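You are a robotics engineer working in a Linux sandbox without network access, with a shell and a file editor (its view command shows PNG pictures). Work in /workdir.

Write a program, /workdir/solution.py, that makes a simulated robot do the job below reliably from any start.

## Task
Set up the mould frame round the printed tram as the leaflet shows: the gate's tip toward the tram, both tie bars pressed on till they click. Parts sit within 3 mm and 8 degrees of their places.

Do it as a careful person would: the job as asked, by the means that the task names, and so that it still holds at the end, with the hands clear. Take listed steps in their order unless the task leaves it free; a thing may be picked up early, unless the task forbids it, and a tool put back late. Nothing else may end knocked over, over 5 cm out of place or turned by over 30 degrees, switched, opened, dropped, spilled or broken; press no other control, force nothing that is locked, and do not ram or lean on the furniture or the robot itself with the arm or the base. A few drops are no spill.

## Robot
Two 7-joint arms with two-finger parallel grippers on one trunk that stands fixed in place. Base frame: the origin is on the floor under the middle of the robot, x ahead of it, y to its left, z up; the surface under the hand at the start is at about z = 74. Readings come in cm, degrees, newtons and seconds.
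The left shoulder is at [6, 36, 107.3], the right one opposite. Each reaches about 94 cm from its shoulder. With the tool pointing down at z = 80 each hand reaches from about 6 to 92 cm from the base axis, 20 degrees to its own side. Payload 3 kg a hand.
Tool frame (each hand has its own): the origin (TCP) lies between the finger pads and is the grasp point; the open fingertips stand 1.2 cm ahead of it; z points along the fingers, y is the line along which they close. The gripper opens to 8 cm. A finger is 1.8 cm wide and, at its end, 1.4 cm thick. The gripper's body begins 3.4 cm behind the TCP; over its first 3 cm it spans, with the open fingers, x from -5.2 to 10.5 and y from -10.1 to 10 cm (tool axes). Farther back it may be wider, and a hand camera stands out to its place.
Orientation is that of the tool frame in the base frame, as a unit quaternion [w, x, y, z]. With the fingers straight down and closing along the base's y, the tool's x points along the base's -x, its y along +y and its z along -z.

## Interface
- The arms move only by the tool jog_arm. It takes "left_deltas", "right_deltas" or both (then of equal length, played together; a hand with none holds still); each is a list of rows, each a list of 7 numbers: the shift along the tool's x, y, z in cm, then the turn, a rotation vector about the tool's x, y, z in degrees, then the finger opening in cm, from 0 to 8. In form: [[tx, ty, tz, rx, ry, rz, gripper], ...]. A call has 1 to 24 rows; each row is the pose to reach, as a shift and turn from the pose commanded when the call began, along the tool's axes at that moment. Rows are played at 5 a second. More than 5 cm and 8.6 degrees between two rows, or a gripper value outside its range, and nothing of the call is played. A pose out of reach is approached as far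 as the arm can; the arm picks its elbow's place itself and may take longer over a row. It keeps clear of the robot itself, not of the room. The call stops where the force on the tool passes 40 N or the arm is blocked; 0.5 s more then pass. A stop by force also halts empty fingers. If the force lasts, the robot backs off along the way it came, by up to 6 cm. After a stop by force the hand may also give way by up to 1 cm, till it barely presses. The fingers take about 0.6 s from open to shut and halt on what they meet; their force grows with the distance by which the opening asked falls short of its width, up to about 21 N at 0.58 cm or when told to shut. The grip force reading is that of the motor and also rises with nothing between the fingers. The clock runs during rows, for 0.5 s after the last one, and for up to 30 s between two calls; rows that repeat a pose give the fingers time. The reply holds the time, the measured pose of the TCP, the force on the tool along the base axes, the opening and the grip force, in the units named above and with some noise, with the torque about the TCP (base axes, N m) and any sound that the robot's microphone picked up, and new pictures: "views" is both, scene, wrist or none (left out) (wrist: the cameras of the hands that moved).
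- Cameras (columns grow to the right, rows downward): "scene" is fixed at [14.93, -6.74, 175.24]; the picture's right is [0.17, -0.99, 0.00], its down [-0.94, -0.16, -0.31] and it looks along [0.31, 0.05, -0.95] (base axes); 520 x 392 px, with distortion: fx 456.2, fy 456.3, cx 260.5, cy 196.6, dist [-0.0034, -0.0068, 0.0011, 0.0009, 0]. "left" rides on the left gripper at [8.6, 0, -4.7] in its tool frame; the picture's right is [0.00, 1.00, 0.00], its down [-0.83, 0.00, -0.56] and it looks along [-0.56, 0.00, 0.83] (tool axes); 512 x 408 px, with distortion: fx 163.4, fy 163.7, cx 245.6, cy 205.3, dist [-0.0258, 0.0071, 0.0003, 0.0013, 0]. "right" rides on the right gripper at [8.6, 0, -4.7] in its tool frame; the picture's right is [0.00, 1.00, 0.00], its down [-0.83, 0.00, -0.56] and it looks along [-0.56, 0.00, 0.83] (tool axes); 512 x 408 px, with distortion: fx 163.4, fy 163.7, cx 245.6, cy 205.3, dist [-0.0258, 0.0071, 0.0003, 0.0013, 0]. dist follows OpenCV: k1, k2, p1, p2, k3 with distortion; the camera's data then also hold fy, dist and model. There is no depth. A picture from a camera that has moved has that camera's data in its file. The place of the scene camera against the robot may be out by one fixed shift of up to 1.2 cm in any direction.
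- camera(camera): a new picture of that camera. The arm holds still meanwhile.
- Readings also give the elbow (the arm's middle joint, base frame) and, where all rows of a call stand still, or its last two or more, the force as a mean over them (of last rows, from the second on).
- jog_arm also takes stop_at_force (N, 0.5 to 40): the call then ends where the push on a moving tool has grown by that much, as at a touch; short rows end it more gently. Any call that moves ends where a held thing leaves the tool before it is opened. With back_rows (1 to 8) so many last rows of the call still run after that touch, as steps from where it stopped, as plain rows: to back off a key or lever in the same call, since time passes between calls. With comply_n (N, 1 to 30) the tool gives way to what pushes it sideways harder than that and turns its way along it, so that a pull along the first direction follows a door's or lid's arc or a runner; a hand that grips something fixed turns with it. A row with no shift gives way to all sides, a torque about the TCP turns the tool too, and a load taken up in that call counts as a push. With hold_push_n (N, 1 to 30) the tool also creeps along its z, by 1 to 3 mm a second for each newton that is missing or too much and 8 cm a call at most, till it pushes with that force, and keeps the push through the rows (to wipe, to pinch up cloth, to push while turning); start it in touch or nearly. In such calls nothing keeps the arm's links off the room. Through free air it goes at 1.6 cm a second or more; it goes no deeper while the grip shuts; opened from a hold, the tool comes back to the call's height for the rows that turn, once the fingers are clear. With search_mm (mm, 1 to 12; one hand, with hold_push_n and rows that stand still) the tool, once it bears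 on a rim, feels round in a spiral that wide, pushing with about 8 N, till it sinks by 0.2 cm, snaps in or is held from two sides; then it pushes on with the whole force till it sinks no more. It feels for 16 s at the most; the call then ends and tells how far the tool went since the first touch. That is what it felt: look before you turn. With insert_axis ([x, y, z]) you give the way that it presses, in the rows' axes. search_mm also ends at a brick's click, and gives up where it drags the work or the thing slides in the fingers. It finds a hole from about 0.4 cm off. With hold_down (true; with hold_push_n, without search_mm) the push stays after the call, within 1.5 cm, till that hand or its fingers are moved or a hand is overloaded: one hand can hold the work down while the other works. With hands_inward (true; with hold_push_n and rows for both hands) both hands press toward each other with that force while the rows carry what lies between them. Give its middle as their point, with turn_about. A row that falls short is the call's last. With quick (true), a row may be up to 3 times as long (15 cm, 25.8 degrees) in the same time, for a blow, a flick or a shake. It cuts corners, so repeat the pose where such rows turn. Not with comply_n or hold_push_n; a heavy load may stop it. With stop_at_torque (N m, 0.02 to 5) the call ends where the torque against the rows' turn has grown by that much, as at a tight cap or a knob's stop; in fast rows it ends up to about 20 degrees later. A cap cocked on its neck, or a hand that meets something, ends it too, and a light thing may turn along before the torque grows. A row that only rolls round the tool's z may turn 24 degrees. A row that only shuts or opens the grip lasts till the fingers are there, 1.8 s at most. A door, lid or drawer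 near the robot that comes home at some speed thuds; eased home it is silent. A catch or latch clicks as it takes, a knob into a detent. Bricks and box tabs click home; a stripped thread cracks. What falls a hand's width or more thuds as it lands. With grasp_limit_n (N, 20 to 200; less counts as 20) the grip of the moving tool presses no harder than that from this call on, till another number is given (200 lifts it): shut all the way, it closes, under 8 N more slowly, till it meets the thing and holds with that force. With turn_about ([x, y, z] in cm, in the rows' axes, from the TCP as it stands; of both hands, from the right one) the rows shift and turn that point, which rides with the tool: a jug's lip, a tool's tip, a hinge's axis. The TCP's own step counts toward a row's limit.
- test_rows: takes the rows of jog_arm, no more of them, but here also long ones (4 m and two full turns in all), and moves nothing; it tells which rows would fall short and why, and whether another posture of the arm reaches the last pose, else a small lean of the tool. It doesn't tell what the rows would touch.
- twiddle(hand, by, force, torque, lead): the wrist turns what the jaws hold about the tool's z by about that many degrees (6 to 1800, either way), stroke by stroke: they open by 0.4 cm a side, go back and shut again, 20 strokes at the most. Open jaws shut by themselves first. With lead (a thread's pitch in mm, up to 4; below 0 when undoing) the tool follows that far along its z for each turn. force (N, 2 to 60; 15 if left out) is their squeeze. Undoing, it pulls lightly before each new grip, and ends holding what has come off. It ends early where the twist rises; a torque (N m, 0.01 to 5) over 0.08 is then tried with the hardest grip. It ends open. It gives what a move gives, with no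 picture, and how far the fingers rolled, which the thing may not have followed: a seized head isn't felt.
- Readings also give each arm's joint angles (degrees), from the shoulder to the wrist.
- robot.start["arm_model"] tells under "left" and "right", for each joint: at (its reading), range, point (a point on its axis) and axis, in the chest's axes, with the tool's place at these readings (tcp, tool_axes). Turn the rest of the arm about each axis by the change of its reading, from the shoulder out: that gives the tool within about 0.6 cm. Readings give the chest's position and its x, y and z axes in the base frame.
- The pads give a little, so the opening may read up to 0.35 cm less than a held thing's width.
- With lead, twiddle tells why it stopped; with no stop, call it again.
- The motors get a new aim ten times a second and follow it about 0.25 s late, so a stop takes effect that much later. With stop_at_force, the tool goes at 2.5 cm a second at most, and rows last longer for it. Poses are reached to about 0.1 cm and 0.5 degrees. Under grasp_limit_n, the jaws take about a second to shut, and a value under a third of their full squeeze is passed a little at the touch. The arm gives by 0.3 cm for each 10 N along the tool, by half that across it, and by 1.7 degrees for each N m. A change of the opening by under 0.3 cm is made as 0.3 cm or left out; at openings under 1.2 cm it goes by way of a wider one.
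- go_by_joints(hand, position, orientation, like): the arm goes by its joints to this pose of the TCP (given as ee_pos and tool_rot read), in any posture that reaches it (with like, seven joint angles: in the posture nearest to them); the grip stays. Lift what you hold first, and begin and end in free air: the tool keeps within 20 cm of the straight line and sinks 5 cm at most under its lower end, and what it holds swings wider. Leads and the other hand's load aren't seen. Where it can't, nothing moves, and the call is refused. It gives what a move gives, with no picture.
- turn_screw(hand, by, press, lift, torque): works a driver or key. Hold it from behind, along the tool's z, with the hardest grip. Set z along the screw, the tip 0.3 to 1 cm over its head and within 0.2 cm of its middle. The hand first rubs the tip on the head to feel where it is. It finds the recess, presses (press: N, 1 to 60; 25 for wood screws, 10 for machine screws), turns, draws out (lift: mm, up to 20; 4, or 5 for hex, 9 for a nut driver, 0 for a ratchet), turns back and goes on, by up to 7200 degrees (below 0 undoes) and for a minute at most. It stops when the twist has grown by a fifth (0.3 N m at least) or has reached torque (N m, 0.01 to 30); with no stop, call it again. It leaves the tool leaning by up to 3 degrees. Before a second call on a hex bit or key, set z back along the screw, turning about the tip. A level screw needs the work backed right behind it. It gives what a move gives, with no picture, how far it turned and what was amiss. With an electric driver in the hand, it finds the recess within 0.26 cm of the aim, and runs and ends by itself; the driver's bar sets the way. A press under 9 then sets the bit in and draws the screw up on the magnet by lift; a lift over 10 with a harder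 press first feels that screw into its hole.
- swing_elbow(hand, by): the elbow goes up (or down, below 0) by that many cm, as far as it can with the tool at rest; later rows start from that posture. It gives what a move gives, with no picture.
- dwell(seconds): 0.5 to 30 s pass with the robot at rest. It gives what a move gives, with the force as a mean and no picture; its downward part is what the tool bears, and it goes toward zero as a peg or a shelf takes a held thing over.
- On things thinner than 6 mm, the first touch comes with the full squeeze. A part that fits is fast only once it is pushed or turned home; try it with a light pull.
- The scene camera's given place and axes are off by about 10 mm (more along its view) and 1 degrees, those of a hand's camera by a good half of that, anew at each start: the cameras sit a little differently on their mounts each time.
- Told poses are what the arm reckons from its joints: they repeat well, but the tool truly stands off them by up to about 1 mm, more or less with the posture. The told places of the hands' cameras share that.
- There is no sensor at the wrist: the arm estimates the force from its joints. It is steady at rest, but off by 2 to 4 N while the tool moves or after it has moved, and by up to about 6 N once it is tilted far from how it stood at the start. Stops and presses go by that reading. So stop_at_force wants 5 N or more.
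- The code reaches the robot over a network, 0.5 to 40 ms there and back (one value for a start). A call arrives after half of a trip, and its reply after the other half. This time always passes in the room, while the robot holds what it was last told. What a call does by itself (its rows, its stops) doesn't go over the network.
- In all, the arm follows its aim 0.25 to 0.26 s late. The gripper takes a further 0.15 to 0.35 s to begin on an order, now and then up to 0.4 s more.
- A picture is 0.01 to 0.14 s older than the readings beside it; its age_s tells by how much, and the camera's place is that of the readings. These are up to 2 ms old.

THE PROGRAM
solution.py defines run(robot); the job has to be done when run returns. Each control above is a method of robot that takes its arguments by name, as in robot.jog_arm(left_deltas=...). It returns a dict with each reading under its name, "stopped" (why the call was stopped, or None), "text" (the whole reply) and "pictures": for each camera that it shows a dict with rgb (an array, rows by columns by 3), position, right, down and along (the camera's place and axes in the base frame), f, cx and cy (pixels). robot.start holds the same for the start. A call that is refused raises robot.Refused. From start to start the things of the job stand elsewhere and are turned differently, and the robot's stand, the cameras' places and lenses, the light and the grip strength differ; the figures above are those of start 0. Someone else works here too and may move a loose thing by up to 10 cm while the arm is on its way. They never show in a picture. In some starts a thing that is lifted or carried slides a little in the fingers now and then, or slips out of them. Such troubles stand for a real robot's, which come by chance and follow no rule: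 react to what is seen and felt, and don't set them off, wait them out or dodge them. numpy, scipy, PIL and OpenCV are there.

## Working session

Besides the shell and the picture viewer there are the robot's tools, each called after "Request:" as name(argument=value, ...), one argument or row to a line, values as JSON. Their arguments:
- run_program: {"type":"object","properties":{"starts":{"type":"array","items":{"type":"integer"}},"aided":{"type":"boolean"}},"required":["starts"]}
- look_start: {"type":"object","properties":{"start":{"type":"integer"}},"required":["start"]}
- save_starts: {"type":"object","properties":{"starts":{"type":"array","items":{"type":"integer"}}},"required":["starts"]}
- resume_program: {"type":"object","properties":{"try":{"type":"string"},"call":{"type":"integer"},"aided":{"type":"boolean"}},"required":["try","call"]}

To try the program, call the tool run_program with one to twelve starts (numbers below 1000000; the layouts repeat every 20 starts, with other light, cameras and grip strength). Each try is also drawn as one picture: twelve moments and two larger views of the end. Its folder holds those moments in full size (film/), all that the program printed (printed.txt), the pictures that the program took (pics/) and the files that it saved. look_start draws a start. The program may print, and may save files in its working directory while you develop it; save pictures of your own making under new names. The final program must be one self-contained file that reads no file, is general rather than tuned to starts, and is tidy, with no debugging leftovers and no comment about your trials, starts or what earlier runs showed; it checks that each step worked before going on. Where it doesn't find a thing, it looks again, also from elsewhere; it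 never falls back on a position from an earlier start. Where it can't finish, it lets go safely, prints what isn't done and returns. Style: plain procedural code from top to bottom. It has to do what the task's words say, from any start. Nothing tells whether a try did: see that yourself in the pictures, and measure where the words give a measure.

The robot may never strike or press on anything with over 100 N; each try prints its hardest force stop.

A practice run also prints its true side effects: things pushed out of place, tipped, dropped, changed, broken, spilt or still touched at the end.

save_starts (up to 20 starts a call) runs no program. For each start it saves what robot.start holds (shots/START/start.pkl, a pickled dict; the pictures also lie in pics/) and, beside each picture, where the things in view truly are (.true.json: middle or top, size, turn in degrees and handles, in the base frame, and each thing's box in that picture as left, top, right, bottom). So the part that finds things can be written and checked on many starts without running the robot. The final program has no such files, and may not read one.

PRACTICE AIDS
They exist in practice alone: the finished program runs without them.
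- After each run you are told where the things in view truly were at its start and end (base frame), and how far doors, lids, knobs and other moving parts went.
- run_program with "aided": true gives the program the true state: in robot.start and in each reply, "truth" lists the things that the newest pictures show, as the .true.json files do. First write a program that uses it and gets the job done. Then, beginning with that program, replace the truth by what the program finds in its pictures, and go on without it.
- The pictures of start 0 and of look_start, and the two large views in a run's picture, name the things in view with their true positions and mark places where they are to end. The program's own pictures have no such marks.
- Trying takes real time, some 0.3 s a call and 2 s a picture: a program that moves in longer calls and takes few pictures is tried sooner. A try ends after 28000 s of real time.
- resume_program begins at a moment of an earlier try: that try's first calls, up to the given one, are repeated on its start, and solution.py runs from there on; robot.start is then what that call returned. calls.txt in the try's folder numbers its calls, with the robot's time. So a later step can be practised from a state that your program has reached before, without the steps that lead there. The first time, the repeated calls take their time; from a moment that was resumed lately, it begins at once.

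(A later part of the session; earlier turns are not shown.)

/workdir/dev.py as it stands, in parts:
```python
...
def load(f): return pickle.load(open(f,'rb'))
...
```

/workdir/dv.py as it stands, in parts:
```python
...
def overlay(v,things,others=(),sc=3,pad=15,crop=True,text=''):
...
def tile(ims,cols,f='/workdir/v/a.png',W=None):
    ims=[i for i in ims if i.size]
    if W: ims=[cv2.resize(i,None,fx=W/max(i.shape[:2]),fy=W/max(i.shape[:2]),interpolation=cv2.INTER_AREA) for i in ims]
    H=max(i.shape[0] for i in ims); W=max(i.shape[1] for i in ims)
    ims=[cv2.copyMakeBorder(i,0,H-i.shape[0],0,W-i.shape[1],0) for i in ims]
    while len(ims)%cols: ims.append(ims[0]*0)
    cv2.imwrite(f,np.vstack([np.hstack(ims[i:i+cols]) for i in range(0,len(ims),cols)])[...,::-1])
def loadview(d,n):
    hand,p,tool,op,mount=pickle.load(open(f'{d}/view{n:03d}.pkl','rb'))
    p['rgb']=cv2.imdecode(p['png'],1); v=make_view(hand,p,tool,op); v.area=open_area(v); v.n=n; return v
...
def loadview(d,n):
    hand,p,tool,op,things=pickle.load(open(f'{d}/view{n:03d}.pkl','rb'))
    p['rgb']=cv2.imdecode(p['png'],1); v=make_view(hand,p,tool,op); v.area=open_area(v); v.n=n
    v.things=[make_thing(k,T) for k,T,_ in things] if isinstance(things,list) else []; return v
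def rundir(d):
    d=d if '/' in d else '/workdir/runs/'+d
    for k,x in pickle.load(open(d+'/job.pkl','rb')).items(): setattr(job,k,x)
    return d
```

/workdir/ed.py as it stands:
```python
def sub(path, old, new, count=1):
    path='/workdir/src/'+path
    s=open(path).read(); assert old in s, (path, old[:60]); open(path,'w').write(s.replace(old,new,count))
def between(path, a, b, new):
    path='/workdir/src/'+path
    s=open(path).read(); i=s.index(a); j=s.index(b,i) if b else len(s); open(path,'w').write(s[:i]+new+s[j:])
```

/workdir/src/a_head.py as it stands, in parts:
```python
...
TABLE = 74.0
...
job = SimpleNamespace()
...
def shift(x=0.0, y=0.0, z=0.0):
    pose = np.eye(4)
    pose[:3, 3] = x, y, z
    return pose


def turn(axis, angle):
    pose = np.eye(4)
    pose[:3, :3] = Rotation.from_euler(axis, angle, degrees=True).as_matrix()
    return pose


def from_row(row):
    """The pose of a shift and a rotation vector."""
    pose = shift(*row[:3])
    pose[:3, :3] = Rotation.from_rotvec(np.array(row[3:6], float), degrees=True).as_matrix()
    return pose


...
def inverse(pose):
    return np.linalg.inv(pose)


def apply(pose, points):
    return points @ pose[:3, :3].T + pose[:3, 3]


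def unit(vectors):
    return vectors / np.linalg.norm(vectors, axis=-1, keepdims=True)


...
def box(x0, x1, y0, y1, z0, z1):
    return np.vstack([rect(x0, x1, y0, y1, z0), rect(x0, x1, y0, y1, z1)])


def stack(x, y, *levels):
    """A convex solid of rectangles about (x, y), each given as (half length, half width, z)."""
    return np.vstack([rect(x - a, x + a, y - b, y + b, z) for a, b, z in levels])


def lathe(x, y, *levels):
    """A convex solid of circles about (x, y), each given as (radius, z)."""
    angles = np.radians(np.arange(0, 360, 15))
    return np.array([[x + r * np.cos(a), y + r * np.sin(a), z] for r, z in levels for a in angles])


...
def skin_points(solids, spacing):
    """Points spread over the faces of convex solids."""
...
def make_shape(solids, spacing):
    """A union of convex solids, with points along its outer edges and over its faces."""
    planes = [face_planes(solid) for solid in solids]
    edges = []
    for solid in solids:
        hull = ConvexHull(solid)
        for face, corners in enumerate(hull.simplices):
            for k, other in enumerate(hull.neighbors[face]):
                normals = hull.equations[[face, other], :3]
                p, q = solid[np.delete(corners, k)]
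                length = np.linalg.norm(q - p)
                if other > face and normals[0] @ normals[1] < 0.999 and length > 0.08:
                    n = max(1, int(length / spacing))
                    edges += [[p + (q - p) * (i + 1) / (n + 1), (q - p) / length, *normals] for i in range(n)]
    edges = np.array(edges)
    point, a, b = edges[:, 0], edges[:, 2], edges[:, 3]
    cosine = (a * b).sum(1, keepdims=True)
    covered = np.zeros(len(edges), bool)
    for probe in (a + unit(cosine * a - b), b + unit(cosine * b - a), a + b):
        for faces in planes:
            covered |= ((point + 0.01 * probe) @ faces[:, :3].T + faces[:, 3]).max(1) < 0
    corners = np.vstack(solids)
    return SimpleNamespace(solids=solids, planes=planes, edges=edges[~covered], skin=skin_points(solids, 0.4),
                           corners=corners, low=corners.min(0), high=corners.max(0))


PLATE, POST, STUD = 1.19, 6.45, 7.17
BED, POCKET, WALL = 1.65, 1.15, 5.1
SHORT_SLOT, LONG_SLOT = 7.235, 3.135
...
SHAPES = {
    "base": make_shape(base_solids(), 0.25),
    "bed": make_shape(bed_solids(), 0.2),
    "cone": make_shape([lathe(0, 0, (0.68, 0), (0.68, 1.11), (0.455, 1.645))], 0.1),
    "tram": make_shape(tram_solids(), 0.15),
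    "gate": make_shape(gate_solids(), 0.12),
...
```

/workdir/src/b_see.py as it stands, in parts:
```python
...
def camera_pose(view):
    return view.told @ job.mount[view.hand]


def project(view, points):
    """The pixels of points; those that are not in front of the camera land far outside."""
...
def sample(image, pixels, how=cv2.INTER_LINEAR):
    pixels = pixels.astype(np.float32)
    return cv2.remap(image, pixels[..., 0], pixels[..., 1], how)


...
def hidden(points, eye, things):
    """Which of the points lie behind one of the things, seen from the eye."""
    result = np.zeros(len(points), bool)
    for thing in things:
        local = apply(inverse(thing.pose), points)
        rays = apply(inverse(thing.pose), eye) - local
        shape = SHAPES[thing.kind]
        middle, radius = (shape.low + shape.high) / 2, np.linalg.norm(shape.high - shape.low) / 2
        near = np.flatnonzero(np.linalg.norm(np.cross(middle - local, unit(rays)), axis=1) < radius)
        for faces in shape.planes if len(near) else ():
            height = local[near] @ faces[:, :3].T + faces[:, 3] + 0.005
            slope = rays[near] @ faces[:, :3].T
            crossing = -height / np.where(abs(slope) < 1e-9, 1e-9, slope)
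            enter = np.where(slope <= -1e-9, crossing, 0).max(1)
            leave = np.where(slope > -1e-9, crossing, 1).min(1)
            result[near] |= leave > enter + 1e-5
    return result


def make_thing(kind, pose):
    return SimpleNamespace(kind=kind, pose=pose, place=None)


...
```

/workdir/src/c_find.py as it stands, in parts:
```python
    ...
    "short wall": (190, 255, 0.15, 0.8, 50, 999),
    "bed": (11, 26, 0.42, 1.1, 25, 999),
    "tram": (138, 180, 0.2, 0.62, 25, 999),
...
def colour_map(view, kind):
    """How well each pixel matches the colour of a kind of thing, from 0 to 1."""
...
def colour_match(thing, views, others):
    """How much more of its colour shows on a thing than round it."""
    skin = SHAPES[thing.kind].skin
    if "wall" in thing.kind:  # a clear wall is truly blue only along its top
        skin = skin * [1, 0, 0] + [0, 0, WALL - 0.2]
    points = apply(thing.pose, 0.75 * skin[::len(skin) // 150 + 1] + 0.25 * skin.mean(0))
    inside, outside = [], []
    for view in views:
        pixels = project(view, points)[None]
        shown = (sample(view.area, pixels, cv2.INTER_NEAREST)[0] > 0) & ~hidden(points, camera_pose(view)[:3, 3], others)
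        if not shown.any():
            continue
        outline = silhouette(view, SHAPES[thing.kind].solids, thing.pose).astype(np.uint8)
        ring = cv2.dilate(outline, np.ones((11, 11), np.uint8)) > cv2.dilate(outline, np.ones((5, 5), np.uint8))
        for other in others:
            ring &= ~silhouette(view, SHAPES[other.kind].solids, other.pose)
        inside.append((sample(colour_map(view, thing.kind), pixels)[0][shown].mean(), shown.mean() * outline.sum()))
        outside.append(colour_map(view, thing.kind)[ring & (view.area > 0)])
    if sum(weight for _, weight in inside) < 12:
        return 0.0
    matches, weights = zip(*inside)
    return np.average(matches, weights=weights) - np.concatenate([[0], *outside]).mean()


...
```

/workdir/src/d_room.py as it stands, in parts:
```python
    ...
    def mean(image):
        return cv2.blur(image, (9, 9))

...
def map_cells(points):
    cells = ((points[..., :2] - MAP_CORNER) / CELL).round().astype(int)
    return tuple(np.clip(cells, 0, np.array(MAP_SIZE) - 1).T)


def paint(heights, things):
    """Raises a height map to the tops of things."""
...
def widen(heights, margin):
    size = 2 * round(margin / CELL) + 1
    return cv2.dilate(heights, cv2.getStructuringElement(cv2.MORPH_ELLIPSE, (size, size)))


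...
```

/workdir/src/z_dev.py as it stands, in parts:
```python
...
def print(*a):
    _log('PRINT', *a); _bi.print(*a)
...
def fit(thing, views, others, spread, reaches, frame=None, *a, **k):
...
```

View /workdir/v/a.png

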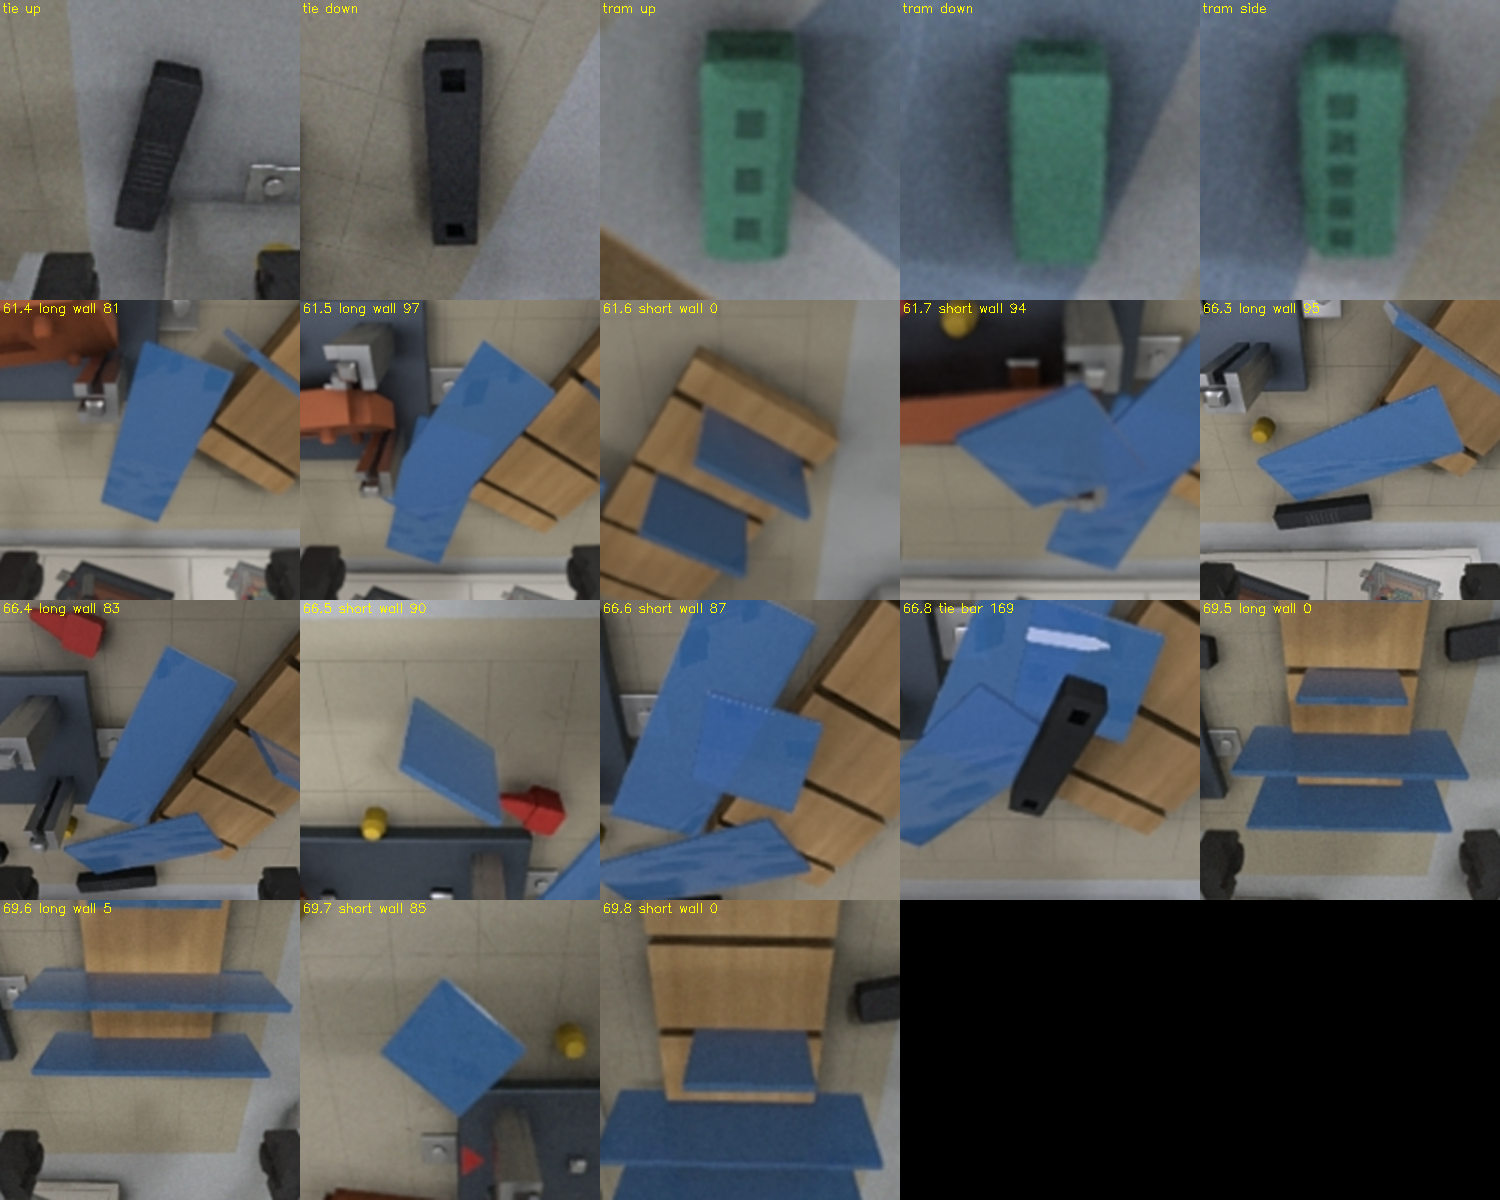

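```bash
cd /workdir; cat t12.py ed.py; cat > t25.py <<'E'
from dv import *
# rectify faces of tram / tie to measure marks
def face(v,T,o,a,b,na,nb,sc=60):
    A,B=np.meshgrid(np.linspace(0,1,int(na*sc)),np.linspace(0,1,int(nb*sc)))
    P=np.array(o)+A[...,None]*np.array(a)*na+B[...,None]*np.array(b)*nb
    im=np.clip(sample(v.image,project(v,apply(T,P)),cv2.INTER_CUBIC)*1.6,0,255).astype(np.uint8)
    return im
ims=[]
d=rundir('019_start65')
v=loadview(d,44); t=make_thing('tram',shift(35.26,-27.93,73.97)@turn('z',42)); ims.append(face(v,t.pose,(-3,-1.5,2.13),(1,0,0),(0,1,0),6,3))
v=loadview(d,54)
for s in (90,-90):
    t=make_thing('tram',shift(38.4,-27.1,75)@turn('z',16)@turn('x',s)@shift(0,0,-1.08)); t.pose,sup=fit(t,[v,loadview(d,53),loadview(d,52),loadview(d,51)],[],(.5,.5,.05,1,1,4),(4,3,2,1.5)); print(s,sup)
    ims.append(face(v,t.pose,(-3,np.sign(s),-0.5),(1,0,0),(0,0,1),6,3))
d=rundir('019_start71')
v=loadview(d,92); ims.append(np.clip(2.*face(v,shift(54.93,26.16,74)@turn('z',19.3),(-4.5,-1.5,1.3),(1,0,0),(0,1,0),9,3,40),0,255).astype(np.uint8))
tile(ims,2)
def hsv(v,P):
    h=cv2.cvtColor(cv2.GaussianBlur(v.image,(0,0),1),cv2.COLOR_RGB2HSV); return sample(h,project(v,np.array(P,float))[None])[0]
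for r in ('018_start61','018_start66','018_start69'):
    d=rundir(r)
    for i,(k,t,hi,cl,foc) in enumerate(pickle.load(open(d+'/cases.pkl','rb'))):
        if 'wall' in k or 'tie' in k:
            V=[loadview(d,n) for n in hi[:1]+cl[:3]]; B=V[0].things[0].pose
            print(r[-2:],i,k,t['tilt'],' '.join(str(hsv(v,[t['centre']])[0].round(2)) for v in V),'base',hsv(V[0],apply(B,np.array([[0,4.6,1.19]])))[0])
E
python t25.py
```

```text
"""planner on a run's last state"""
from dv import *
def state(r,n=-1):
    d=rundir(r); m=np.load(d+'/maps.npz'); job.surroundings,job.mat=m['s'],m['m']; job.blocked=[]
    job.robot=SimpleNamespace(start=pickle.load(open('shots/%d/start.pkl'%(int(r.split('start')[1])%20),'rb')))
    fs=sorted(glob.glob(d+'/view*.pkl'))
    job.things=[]
    for k,T,pl in pickle.load(open(fs[n],'rb'))[4]: t=make_thing(k,T); t.place=pl; job.things.append(t)
def desc(p,room):
    if not p: return 'NONE'
    if hasattr(p,'grip'): return '%s cost %.1f grip %s skew %.0f open %.1f margin %.1f %s'%(p.hand,p.cost,show(p.grip),gap(p.grip,p.hold)[1],p.opening,crowding(room,p.part.pose@p.grip,p.opening),'RELAY' if p.goal is None else '')
    return '%s cost %.1f PUSH %s to %s margin %.1f'%(p.hand,p.cost,show(p.start),show(p.end),crowding(room,p.start,0))
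if __name__=='__main__':
  for r in sys.argv[1:]:
    state(r)
    for part in loose('tie bar'):
        room=make_room(besides(part)); place=PLACES['tie bar'][1]; t=time.time()
        print(r,show(part.pose),desc(plan_grasp(part,place,room,25),room),'%.0fs'%(time.time()-t))
        x,y=part.pose[:2,3]
        t=time.time(); print('  ',desc(plan_push(part,place,room,20),room),'%.0fs'%(time.time()-t))
def sub(path, old, new, count=1):
    path='/workdir/src/'+path
    s=open(path).read(); assert old in s, (path, old[:60]); open(path,'w').write(s.replace(old,new,count))
def between(path, a, b, new):
    path='/workdir/src/'+path
    s=open(path).read(); i=s.index(a); j=s.index(b,i) if b else len(s); open(path,'w').write(s[:i]+new+s[j:])
90 0.6338013
-90 0.6136648
61 4 long wall 81 [214.42   0.56 132.31] [213.32   0.53 144.02] [213.38   0.6  138.66] [213.84   0.58 135.97] base [214.61   0.22  57.  ]
61 5 long wall 97 [216.05   0.59 139.33] [215.31   0.56 149.63] [215.51   0.6  156.22] [215.58   0.63 144.1 ] base [215.08   0.19  63.44]
61 6 short wall 0 [335.04   0.04  96.06] [219.4    0.31  87.9 ] [236.37   0.07  90.05] [238.73   0.1   88.77] base [207.71   0.08  58.44]
61 7 short wall 94 [214.81   0.56 126.83] [213.44   0.54 137.05] [213.9    0.56 137.17] [213.93   0.59 139.78] base [219.06   0.18  54.83]
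61 8 tie bar 0 [216.16   0.1   43.05] [222.86   0.05  42.95] [232.17   0.07  64.69] [221.33   0.11  54.44] base [ 8.82  0.22 63.41]
61 9 tie bar 0 [208.6    0.02  42.8 ] [243.77   0.02  40.53] [234.22   0.05  47.45] [221.59   0.1   46.3 ] base [216.69   0.14  56.01]
66 3 long wall 95 [214.14   0.57 125.52] [214.09   0.55 156.  ] [212.67   0.6  143.1 ] [214.01   0.6  139.63] base [214.13   0.22  60.24]
66 4 long wall 83 [214.34   0.57 126.99] [214.59   0.57 140.17] [213.39   0.65 153.61] [214.42   0.62 146.5 ] base [212.72   0.2   65.6 ]
66 5 short wall 90 [209.61   0.35 109.24] [214.13   0.47 124.04] [217.82   0.28 149.54] [214.91   0.44 128.02] base [212.03   0.19  65.78]
66 6 short wall 87 [213.74   0.6  126.11] [214.07   0.6  141.83] [214.12   0.53 154.62] [216.31   0.62 150.58] base [214.08   0.21  67.73]
66 7 tie bar 13 [208.04   0.03  37.63] [204.04   0.05  40.21] [211.42   0.09  41.81] [217.5    0.09  44.05] base [210.63   0.09  63.21]
66 8 tie bar 169 [215.13   0.09  36.37] [216.14   0.08  36.33] [216.32   0.1   43.69] [219.96   0.09  43.91] base [212.15   0.17  64.96]
69 5 long wall 0 [224.56   0.23  84.64] [215.29   0.43  93.29] [259.73   0.1   93.03] [216.58   0.26  97.05] base [211.84   0.18  70.18]
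69 6 long wall 5 [286.1    0.05  79.9 ] [217.23   0.33  91.35] [218.13   0.1   93.09] [219.41   0.17  88.32] base [213.57   0.18  77.19]
69 7 short wall 85 [211.09   0.59 141.33] [211.8   0.6 134.8] [213.39   0.57 162.72] [214.27   0.55 143.55] base [210.99   0.15  60.49]
69 8 short wall 0 [227.94   0.17  85.03] [215.65   0.42  87.7 ] [213.24   0.28  99.24] [234.89   0.07 161.43] base [208.77   0.16  67.61]
69 9 tie bar 0 [228.73   0.04  51.65] [211.77   0.06  47.29] [204.37   0.08  55.97] [239.13   0.07  60.3 ] base [195.07   0.1   69.5 ]
69 10 tie bar 0 [221.23   0.06  40.25] [247.13   0.02  36.58] [217.83   0.11  43.05] [206.09   0.09  34.84] base [211.15   0.18  56.57]
```

View /workdir/v/a.png

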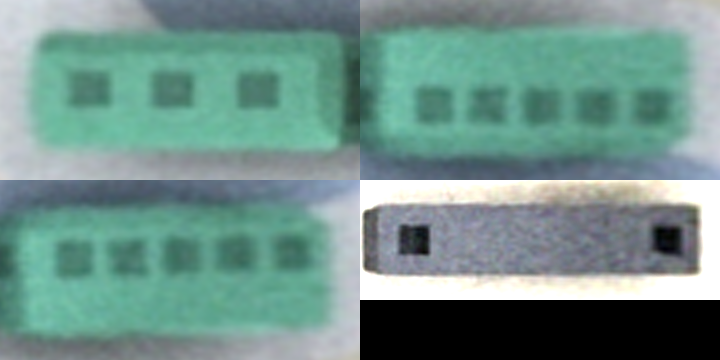

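```bash
cd /workdir; cp -r src src_old19; cat > src/c_lying.py <<'E'
# ---------------------------------------------------------------- finding a part that may lie any way up

RESTS = [np.eye(4), turn("x", 90), turn("x", -90), turn("x", 180), turn("y", 90), turn("y", -90)]
LOOK_ALIKE = {  # turns of a part that hardly change its outline
    "bed": [turn(axis, 180) for axis in "xyz"], "cone": RESTS[1:], "long wall": [], "short wall": [turn("y", 90)],
    "tram": RESTS[1:4], "gate": RESTS[1:4], "tie bar": RESTS[1:4],
}
MARKS = {  # dark spots on a part, each with a plain spot near it and the way that both face
    "tram": [[(x, 0, 2.11), (x + 0.7, 0, 2.11), (0, 0, 1)] for x in (-1.4, 0, 1.4)]
    + [[(x, y, 1.28), (x, y, 0.6), (0, y, 0)] for x in (-1.8, -0.9, 0, 0.9, 1.8) for y in (-1, 1)],
    "tie bar": [[(x, 0, 0), (0.65 * x, 0, 0), (0, 0, -1)] for x in (-LONG_SLOT, LONG_SLOT)],
}


def rest_of(pose):
    """The number of the rest that a pose is nearest to."""
    return int(np.argmax([rest[2, :3] @ pose[2, :3] for rest in RESTS]))


def centre(thing):
    return apply(thing.pose, SHAPES[thing.kind].middle)


def turned(thing, rotation):
    """The pose of a thing when it is turned about its centre, in the base's axes."""
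    return shift(*centre(thing)) @ rotation @ shift(*-centre(thing)) @ thing.pose


def levelled(thing):
    """The pose of a thing without its slant."""
    up = thing.pose[:3, :3] @ RESTS[rest_of(thing.pose)][2, :3]
    return turned(thing, from_row([0, 0, 0, *Rotation.align_vectors([0, 0, 1], up)[0].as_rotvec(degrees=True)]))


def colour_cloud(kind, views, others, middle, extent):
    """A grid of points over the table, and how surely all the views that show each see a part's colour there."""
    cell = np.clip(SHAPES[kind].radius / 9, 0.2, 0.3)
    steps = np.arange(-extent, extent, cell)
    grid = np.stack(np.meshgrid(middle[0] + steps, middle[1] + steps, np.arange(TABLE, TABLE + 12, cell), indexing="ij"), -1)
    plane = grid.reshape(len(steps), -1, 3)
    pixels = [project(view, plane) for view in views]
    shown = np.array([sample(view.area, at, cv2.INTER_NEAREST) > 0 for view, at in zip(views, pixels)])
    colours = np.array([sample(colour_map(view, "lying wall" if "wall" in kind else kind), at)
                        for view, at in zip(views, pixels)])
    likely = (shown * colours > 0.1).sum(0) >= 2
    for view, open_to_view in zip(views, shown):
        open_to_view[likely] &= ~hidden(plane[likely], camera_pose(view)[:3, 3], others)
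    sure = np.where(shown, colours, 1).min(0) * likely * (shown.sum(0) >= 2)
    return grid, sure.reshape(grid.shape[:3])


def cloud_poses(kind, views, others, middle, extent, count):
    """Poses at which a part best fills its colour cloud, found by letting many random guesses climb."""
    grid, sure = colour_cloud(kind, views, others, middle, extent)
    if sure.sum() < 20:
        return []
    shape, random = SHAPES[kind], np.random.default_rng(0)
    skin = random.choice(shape.skin, 120) - shape.middle
    half = (shape.high - shape.low) / 2
    inner, halo = skin * (1 - 0.15 / half), skin + 0.7 * unit(skin * (abs(skin) / half) ** 4 / half ** 2)
    corners = box(*np.c_[-half, half].ravel())

    def merit(places, turns):
        def seen(points):
            points = places[:, None] + points @ turns.as_matrix().transpose(0, 2, 1)
            return ndimage.map_coordinates(sure, ((points - grid[0, 0, 0]) / (grid[0, 0, 1, 2] - TABLE)).T, order=1).mean(0)
        return seen(inner) - 0.6 * seen(halo)

    places = random.choice(grid.reshape(-1, 3), 3000, p=sure.ravel() / sure.sum())
    turns = Rotation.from_euler("z", random.uniform(0, 7, (3000, 1))) * Rotation.from_matrix(random.choice(RESTS, 3000)[:, :3, :3])
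    scores = merit(places, turns)
    for step in np.geomspace(1, 0.1, 60):
        keep = np.argsort(-scores)[:max(int(0.93 * len(scores)), 150)]
        places, turns, scores = places[keep], turns[keep], scores[keep]
        new_places = places + random.normal(0, 0.15 * step * shape.radius, places.shape)
        new_turns = Rotation.from_rotvec(random.normal(0, 0.3 * step, places.shape)) * turns
        new_scores = merit(new_places, new_turns)
        better = new_scores > scores
        places[better], turns[better], scores[better] = new_places[better], new_turns[better], new_scores[better]
    poses, taken = [], []
    for best in np.argsort(-scores):
        pose = from_row([*places[best], *turns[best].as_rotvec(degrees=True)])
        outline = apply(pose, corners)
        if scores[best] > 0.15 and all(np.linalg.norm(outline[:, None] - other, axis=2).min(1).max() > 1 for other in taken):
            poses.append(pose @ shift(*-shape.middle))
            taken.append(outline)
    return poses[:count]


def mark_match(thing, views):
    """Above zero where the marks of a part show where they should, below zero where they do not."""
    darkness = []
    for view, (mark, plain, normal) in itertools.product(views, MARKS.get(thing.kind, ())):
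        points = apply(thing.pose, np.array([mark, plain], float))
        pixels = project(view, points)[None]
        facing = unit(camera_pose(view)[:3, 3] - points[0]) @ thing.pose[:3, :3] @ normal
        if facing > 0.45 and sample(view.area, pixels, cv2.INTER_NEAREST).all():
            darkness.append(1 - np.divide(*sample(view.image, pixels)[0].mean(1) + 1))
    return np.clip(np.mean(darkness) - 0.1, -0.2, 0.2) if darkness else 0.0


def free_fit(kind, pose, views, others):
    """Fits a part from a rough pose, both as it is and lying level. Returns the better with a score."""
    results = []
    for level in (False, True):
        thing = make_thing(kind, pose)
        if kind == "cone":
            thing.pose = pose @ turn("z", np.degrees(np.arctan2(pose[2, 1], pose[2, 0])))
        if level:
            thing.pose = levelled(thing)
        for spread, reaches in ((1, (5, 4, 3)), (0.3, (2, 1.5))):
            spread = spread * np.array([1, 1, 1, 10 * (not level), 10 * (not level), 10])
            thing.pose, thing.support = fit(thing, views, others, spread, reaches, shift(*centre(thing)))
        sunk = TABLE - 0.2 - apply(thing.pose, SHAPES[kind].corners)[:, 2].min()
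        thing.colour = colour_match(thing, views, others)
        thing.score = (thing.support + mark_match(thing, views) + 0.03 * level - max(sunk, 0)) * max(thing.colour, 0) ** 0.5
        results.append(thing)
    return max(results, key=lambda thing: thing.score)


def find_lying(kind, views, others, middle, extent):
    """The part of a kind that close views show near a point, whichever way it lies, or None."""
    found = [free_fit(kind, pose, views, others) for pose in cloud_poses(kind, views, others, middle, extent, 6)]
    middle = shift(*SHAPES[kind].middle)
    for _ in range(2):
        best = max(found, key=lambda thing: thing.score, default=None)
        found += [free_fit(kind, best.pose @ middle @ other_way @ inverse(middle), views, others)
                  for other_way in LOOK_ALIKE[kind] if best]
    return sorted(found, key=lambda thing: -thing.score)


E
python - <<'E'
from ed import *
sub('a_head.py','''    corners = np.vstack(solids)
    return SimpleNamespace(solids=solids, planes=planes, edges=edges[~covered], skin=skin_points(solids, 0.4),
                           corners=corners, low=corners.min(0), high=corners.max(0))''','''    corners = np.vstack(solids)
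    low, high = corners.min(0), corners.max(0)
    return SimpleNamespace(solids=solids, planes=planes, edges=edges[~covered], skin=skin_points(solids, 0.4),
                           corners=corners, low=low, high=high, middle=(low + high) / 2,
                           radius=np.linalg.norm(high - low) / 2)''')
sub('b_see.py','''        middle, radius = (shape.low + shape.high) / 2, np.linalg.norm(shape.high - shape.low) / 2
        near = np.flatnonzero(np.linalg.norm(np.cross(middle - local, unit(rays)), axis=1) < radius)''','''        near = np.flatnonzero(np.linalg.norm(np.cross(shape.middle - local, unit(rays)), axis=1) < shape.radius)''')
sub('c_find.py','''    "bed": (11,''','''    "lying wall": (200, 230, 0.33, 0.8, 90, 999),
    "bed": (11,''')
sub('c_find.py','''    if "wall" in thing.kind:  # a clear wall is truly blue only along its top
        skin = skin * [1, 0, 0] + [0, 0, WALL - 0.2]
''','''    if "wall" in thing.kind and abs(thing.pose[2, 1]) < 0.5:  # a standing wall is truly blue only along its top
        up, shape = RESTS[rest_of(thing.pose)][2, :3], SHAPES[thing.kind]
        skin = np.where(up.round(), shape.middle + up * (shape.high - shape.middle - 0.2), skin * [1, 0, 1])
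''')
E
cat > t26.py <<'E'
from dv import *
import multiprocessing as mp
cv2.setNumThreads(1)
def work(r):
    d=rundir(r); extra=[]; out=[]; ims=[]
    for i,(k,t,hi,cl,foc) in enumerate(pickle.load(open(d+'/cases.pkl','rb'))):
        H=[loadview(d,n) for n in hi]; C=[loadview(d,n) for n in cl]; others=H[0].things+extra; c=np.array(t['centre'])
        t0=time.time(); P=cloud_poses(k,H,others,foc,18,6); t1=time.time()
        ds=[np.linalg.norm(apply(p,SHAPES[k].middle)-c) for p in P]
        F=find_lying(k,C,others,c[:2]+0.7,SHAPES[k].radius+3); t2=time.time()
        s='%s.%d %s tilt %d z %.1f | high %s %.0fs |'%(r[-2:],i,k,t['tilt'],c[2],np.array(ds).round(1),t1-t0)
        if F:
            f=F[0]; tl=lambda f:np.degrees(np.arccos(np.clip(f.pose[2,2],-1,1)))
            alt=next((g for g in F if rest_of(g.pose)!=rest_of(f.pose)),f)
            s+=' d %.2f tilt %.0f s %.2f (%.2f %.2f m%.2f) alt tilt %.0f %.2f  %.0fs'%(np.linalg.norm(centre(f)-c),tl(f),f.score,f.support,f.colour,mark_match(f,C),tl(alt),alt.score,t2-t1)
            ims.append(overlay(C[0],[f],others,text='%s.%d'%(r[-2:],i))); extra.append(f)
        out.append(s)
    return out,ims
if __name__=='__main__':
    with mp.Pool(3) as p: R=p.map(work,sys.argv[1:])
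    for o,_ in R: print('\n'.join(o))
    tile(sum([i for _,i in R],[]),7,W=210)
E
nproc; OMP_NUM_THREADS=1 python t26.py 018_start61 018_start66 018_start69
```

```text
2
61.0 bed tilt 58 z 78.3 | high [0.9 0.9 0.9 1.  1.3 1. ] 2s | d 0.68 tilt 123 s 0.86 (0.87 1.00 m0.00) alt tilt 123 0.86  6s
61.1 cone tilt 0 z 76.0 | high [0.1] 2s | d 0.41 tilt 180 s 0.93 (0.94 0.92 m0.00) alt tilt 0 0.90  3s
61.2 tram tilt 0 z 75.1 | high [0.2 0.2 0.2 0.5 0.3] 1s | d 0.05 tilt 0 s 1.13 (0.95 1.00 m0.15) alt tilt 171 0.95  3s
61.3 gate tilt 0 z 76.1 | high [1.5 0.3 0.2 1.7 1.2 1.5] 2s | d 0.17 tilt 0 s 0.81 (0.78 1.00 m0.00) alt tilt 90 0.68  4s
61.4 long wall tilt 81 z 75.4 | high [0.8 2.2 2.6 2.8 2.  2.6] 2s | d 0.21 tilt 100 s 0.88 (0.88 1.00 m0.00) alt tilt 56 0.38  3s
61.5 long wall tilt 97 z 76.1 | high [5.5 4.9 6.5 4.8 4.2 4.5] 2s | d 5.16 tilt 99 s 0.60 (0.69 0.77 m0.00) alt tilt 99 0.60  4s
61.6 short wall tilt 0 z 77.3 | high [11.8 12.  11.9 13.5 13.5 10.3] 2s |
61.7 short wall tilt 94 z 81.0 | high [6.6 9.4 5.9 7.5 8.  8.5] 3s | d 8.65 tilt 94 s 0.26 (0.34 0.56 m0.00) alt tilt 121 0.14  4s
61.8 tie bar tilt 0 z 74.6 | high [ 0.5  0.2  0.6  0.7 10.6  1. ] 3s | d 0.20 tilt 0 s 0.88 (0.92 0.86 m0.00) alt tilt 180 0.79  4s
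61.9 tie bar tilt 0 z 74.6 | high [ 0.4 21.4  0.7 21.5 21.7  0.9] 3s | d 0.12 tilt 0 s 0.97 (0.98 0.92 m0.00) alt tilt 180 0.87  3s
66.0 bed tilt 92 z 78.1 | high [0.4 0.3 0.9 0.7 1.1 1.3] 2s | d 0.08 tilt 92 s 0.71 (0.71 0.98 m0.00) alt tilt 92 0.64  6s
66.1 cone tilt 0 z 74.8 | high [0.3] 2s | d 0.11 tilt 0 s 0.98 (0.96 0.98 m0.00) alt tilt 180 0.73  3s
66.2 gate tilt 0 z 74.9 | high [1.4 0.2 1.2 0.5 1.4 1.4] 2s | d 0.09 tilt 0 s 0.90 (0.87 1.00 m0.00) alt tilt 90 0.74  5s
66.3 long wall tilt 95 z 75.5 | high [3.2 3.  3.1 3.  2.6 1.8] 2s | d 0.15 tilt 85 s 0.85 (0.85 1.00 m0.00) alt tilt 141 0.36  4s
66.4 long wall tilt 83 z 74.9 | high [0.7 8.9 1.4 9.7 9.3 1.3] 2s | d 0.08 tilt 83 s 0.89 (0.89 1.00 m0.00) alt tilt 83 0.89  3s
66.5 short wall tilt 90 z 76.7 | high [13.5 12.6 13.9 13.1 22.7 13.1] 2s | d 0.17 tilt 90 s 0.89 (0.86 1.00 m0.00) alt tilt 3 0.63  3s
66.6 short wall tilt 87 z 75.9 | high [7.2 4.8 5.4 8.1 9.2 6. ] 2s | d 2.52 tilt 90 s 0.36 (0.34 0.93 m0.00) alt tilt 90 0.36  4s
66.7 tie bar tilt 13 z 82.1 | high [ 0.3  8.7  9.4 10.4 11.6  8.4] 4s | d 0.03 tilt 26 s 0.47 (0.47 1.00 m0.00) alt tilt 167 0.45  5s
66.8 tie bar tilt 169 z 77.2 | high [0.4 0.5 0.8 0.8 1.3 0.9] 4s | d 0.06 tilt 169 s 1.05 (0.88 0.95 m0.20) alt tilt 11 0.86  4s
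69.0 bed tilt 0 z 75.1 | high [0.4 0.7 0.5 1.1 1.7 1.6] 2s | d 0.06 tilt 0 s 0.91 (0.88 1.00 m0.00) alt tilt 180 0.62  5s
69.1 cone tilt 0 z 74.8 | high [0.1] 2s | d 0.11 tilt 0 s 0.94 (0.91 1.00 m0.00) alt tilt 180 0.72  3s
69.2 cone tilt 90 z 75.9 | high [0.2] 2s | d 0.19 tilt 90 s 0.92 (0.90 0.97 m0.00) alt tilt 180 0.59  3s
69.3 cone tilt 0 z 74.8 | high [0.2] 2s | d 0.10 tilt 0 s 0.84 (0.84 0.93 m0.00) alt tilt 180 0.61  3s
69.4 tram tilt 180 z 75.1 | high [0.3 0.2 0.4 0.6 0.3] 2s | d 0.46 tilt 163 s 0.79 (0.59 0.98 m0.20) alt tilt 90 0.60  4s
69.5 long wall tilt 0 z 77.3 | high [0.9 4. ] 1s | d 1.44 tilt 3 s 0.42 (0.51 0.68 m0.00) alt tilt 3 0.42  2s
69.6 long wall tilt 5 z 77.3 | high [] 1s | d 0.17 tilt 5 s 0.88 (0.89 0.99 m0.00) alt tilt 180 0.66  3s
69.7 short wall tilt 85 z 74.9 | high [0.3 0.4 2.2 0.8 0.3 0.5] 1s | d 0.20 tilt 94 s 0.85 (0.85 1.00 m0.00) alt tilt 94 0.85  3s
69.8 short wall tilt 0 z 77.3 | high [7.8 3.1] 2s | d 5.61 tilt 80 s 0.36 (0.40 0.82 m0.00) alt tilt 158 0.35  3s
69.9 tie bar tilt 0 z 74.6 | high [0.4 0.7 0.4 0.4 0.9 1. ] 1s | d 0.13 tilt 0 s 0.98 (0.96 0.98 m0.00) alt tilt 180 0.88  3s
69.10 tie bar tilt 0 z 81.2 | high [5.6 0.4 5.2 5.4 2.1 4.8] 3s | d 0.23 tilt 0 s 0.92 (0.89 1.00 m0.00) alt tilt 180 0.77  5s
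```

View /workdir/v/a.png

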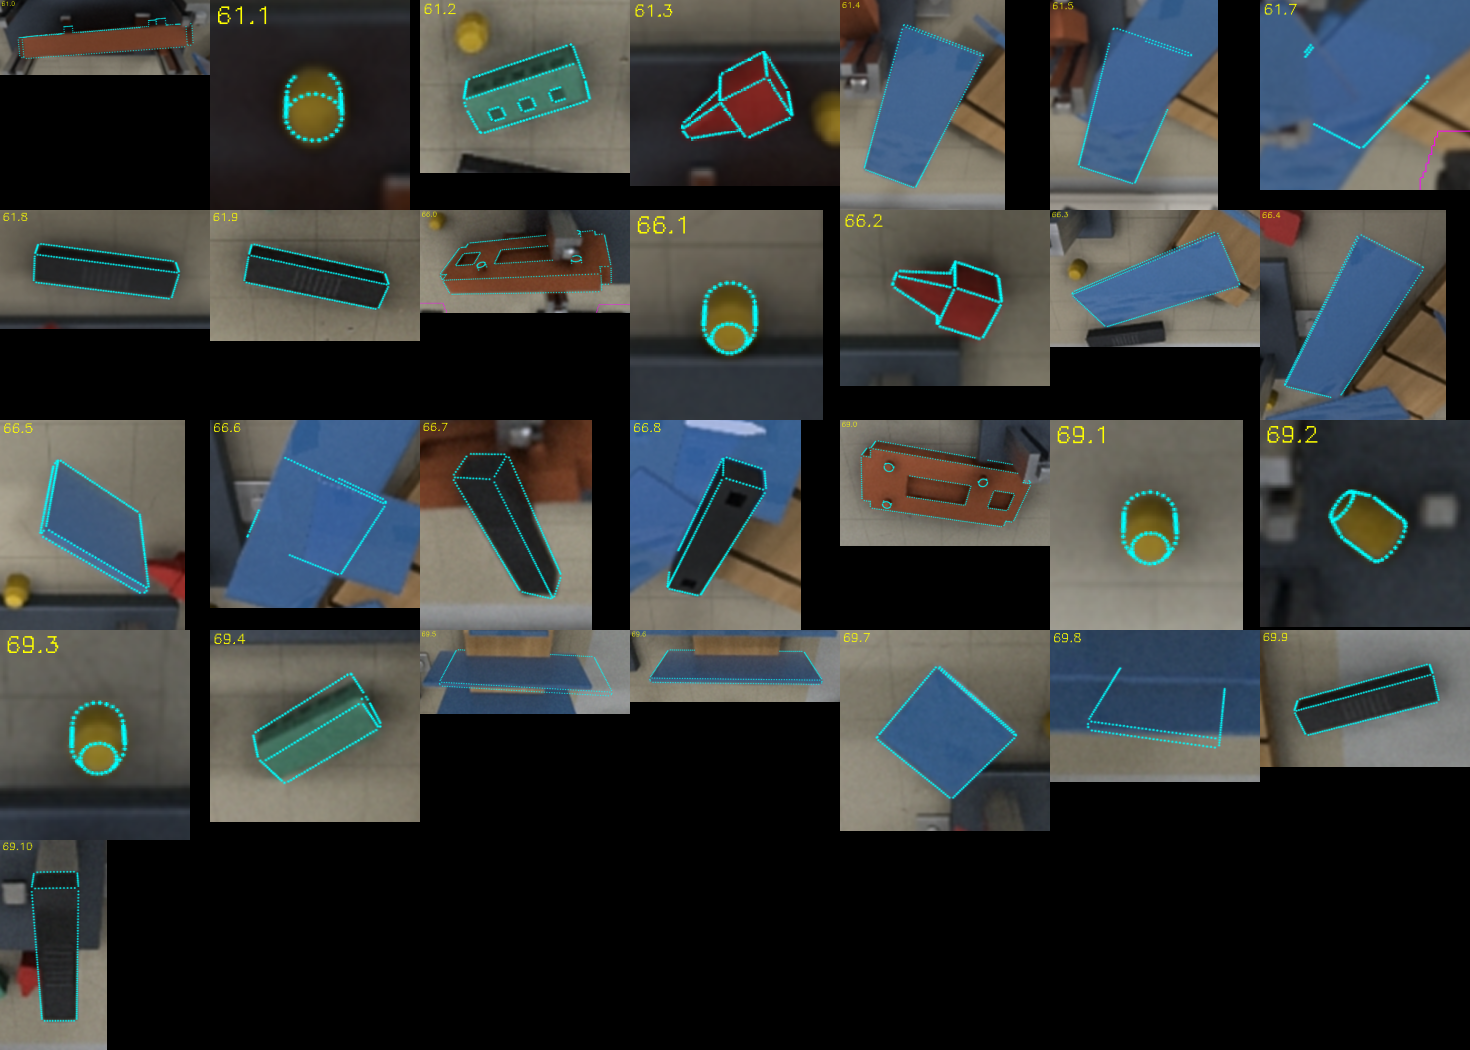

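```bash
cd /workdir; python - <<'E'
from ed import *
between('c_lying.py','def free_fit',None,'''def poised(thing, heights):
    """Whether a part touches what is under it on all sides of its centre."""
    points = apply(thing.pose, SHAPES[thing.kind].skin)
    touching = points[points[:, 2] < TABLE + heights[map_cells(points)] + 0.25] - centre(thing)
    return len(touching) > 0 and (touching @ lathe(0, 0, (1, 0)).T).max(0).min() > -0.3


def free_fit(kind, pose, views, others, heights):
    """Fits a part from a rough pose, both as it is and lying level on what is under it. Returns the better."""
    results = []
    for free in (1, 0):
        thing = make_thing(kind, pose @ turn("z", np.degrees(np.arctan2(pose[2, 1], pose[2, 0])) * (kind == "cone")))
        if not free:
            thing.pose = levelled(thing)
            points = apply(thing.pose, SHAPES[kind].skin)
            thing.pose = shift(z=TABLE + np.median(heights[map_cells(points)]) - points[:, 2].min()) @ thing.pose
        for scale, reaches in ((1, (5, 4, 3)), (0.3, (2, 1.5))):
            spread = scale * np.array([1, 1, 0.1 + free, 10 * free, 10 * free, 10])
            thing.pose, support = fit(thing, views, others, spread, reaches, shift(*centre(thing)))
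        sunk = max(TABLE - 0.2 - apply(thing.pose, SHAPES[kind].corners)[:, 2].min(), 0)
        merit = support + mark_match(thing, views) - sunk - 0.03 * free - 0.15 * (not poised(thing, heights))
        thing.score = merit * np.sqrt(max(colour_match(thing, views, others), 0))
        results.append(thing)
    return max(results, key=lambda thing: thing.score)


def find_lying(kind, views, others, middle, extent):
    """The part of a kind that close views show near a point, whichever way it lies, or None."""
    heights = widen(paint(job.surroundings, others), 0.3)
    found = [free_fit(kind, pose, views, others, heights) for pose in cloud_poses(kind, views, others, middle, extent, 6)]
    middle = shift(*SHAPES[kind].middle)
    for _ in range(2 if found else 0):
        best = max(found, key=lambda thing: thing.score)
        found += [free_fit(kind, best.pose @ middle @ other_way @ inverse(middle), views, others, heights)
                  for other_way in [np.eye(4), *LOOK_ALIKE[kind]]]
    return sorted(found, key=lambda thing: -thing.score)


''')
E
sed -i "s/d=rundir(r); extra/d=rundir(r); job.surroundings=np.load(d+'\/maps.npz')['s']; extra/; s/(%.2f %.2f m%.2f)/(m%.2f)/; s/f.support,f.colour,//; s/mp.Pool(3)/mp.Pool(2)/; s/ims.append(overlay(C\[0\],\[f\],others,text='%s.%d'%(r\[-2:\],i)));/ims+=[overlay(v,[f],others,text='%s.%d'%(r[-2:],i)) for v in C if (r[-2:],i) in (('61',0),('66',7),('61',1))];/; s/7,W=210/3,W=400/" t26.py;  OMP_NUM_THREADS=1 python t26.py 018_start61 018_start66 018_start69 | sed 's/| high.*s |/|/'
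```

```text
61.0 bed tilt 58 z 78.3 | d 0.68 tilt 123 s 0.83 (m0.00) alt tilt 123 0.83  4s
61.1 cone tilt 0 z 76.0 | d 0.16 tilt 0 s 0.88 (m0.00) alt tilt 176 0.87  2s
61.2 tram tilt 0 z 75.1 | d 0.05 tilt 0 s 1.10 (m0.15) alt tilt 170 0.92  2s
61.3 gate tilt 0 z 76.1 | d 0.17 tilt 0 s 0.78 (m0.00) alt tilt 90 0.65  3s
61.4 long wall tilt 81 z 75.4 | d 0.20 tilt 100 s 0.85 (m0.00) alt tilt 56 0.30  3s
61.5 long wall tilt 97 z 76.1 | d 5.16 tilt 99 s 0.58 (m0.00) alt tilt 99 0.58  3s
61.6 short wall tilt 0 z 77.3 |
61.7 short wall tilt 94 z 81.0 | d 8.59 tilt 98 s 0.21 (m0.00) alt tilt 157 0.12  3s
61.8 tie bar tilt 0 z 74.6 | d 0.20 tilt 0 s 0.86 (m0.00) alt tilt 180 0.76  3s
61.9 tie bar tilt 0 z 74.6 | d 0.12 tilt 0 s 0.94 (m0.00) alt tilt 180 0.84  2s
66.0 bed tilt 92 z 78.1 | d 0.08 tilt 92 s 0.68 (m0.00) alt tilt 92 0.61  3s
66.1 cone tilt 0 z 74.8 | d 0.11 tilt 0 s 0.95 (m0.00) alt tilt 180 0.76  2s
66.2 gate tilt 0 z 74.9 | d 0.09 tilt 0 s 0.87 (m0.00) alt tilt 90 0.70  2s
66.3 long wall tilt 95 z 75.5 | d 0.15 tilt 85 s 0.82 (m0.00) alt tilt 39 0.20  2s
66.4 long wall tilt 83 z 74.9 | d 0.08 tilt 83 s 0.86 (m0.00) alt tilt 83 0.86  2s
66.5 short wall tilt 90 z 76.7 | d 0.17 tilt 90 s 0.86 (m0.00) alt tilt 3 0.60  2s
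66.6 short wall tilt 87 z 75.9 | d 2.07 tilt 85 s 0.31 (m0.00) alt tilt 85 0.31  3s
66.7 tie bar tilt 13 z 82.1 | d 0.02 tilt 13 s 0.55 (m0.00) alt tilt 167 0.43  3s
66.8 tie bar tilt 169 z 77.2 | d 0.06 tilt 169 s 0.88 (m0.20) alt tilt 11 0.68  3s
69.0 bed tilt 0 z 75.1 | d 0.06 tilt 0 s 0.88 (m0.00) alt tilt 180 0.59  3s
69.1 cone tilt 0 z 74.8 | d 0.11 tilt 0 s 0.93 (m0.00) alt tilt 180 0.74  1s
69.2 cone tilt 90 z 75.9 | d 0.19 tilt 90 s 0.88 (m0.00) alt tilt 162 0.60  2s
69.3 cone tilt 0 z 74.8 | d 0.10 tilt 2 s 0.83 (m0.00) alt tilt 180 0.62  2s
69.4 tram tilt 180 z 75.1 | d 0.27 tilt 174 s 0.86 (m0.20) alt tilt 90 0.57  2s
69.5 long wall tilt 0 z 77.3 | d 1.44 tilt 3 s 0.39 (m0.00) alt tilt 3 0.39  1s
69.6 long wall tilt 5 z 77.3 | d 0.17 tilt 5 s 0.85 (m0.00) alt tilt 180 0.44  2s
69.7 short wall tilt 85 z 74.9 | d 0.20 tilt 94 s 0.82 (m0.00) alt tilt 94 0.82  2s
69.8 short wall tilt 0 z 77.3 | d 5.61 tilt 80 s 0.33 (m0.00) alt tilt 158 0.33  2s
69.9 tie bar tilt 0 z 74.6 | d 0.13 tilt 0 s 0.95 (m0.00) alt tilt 180 0.85  2s
69.10 tie bar tilt 0 z 81.2 | d 0.23 tilt 0 s 0.89 (m0.00) alt tilt 180 0.74  3s
```

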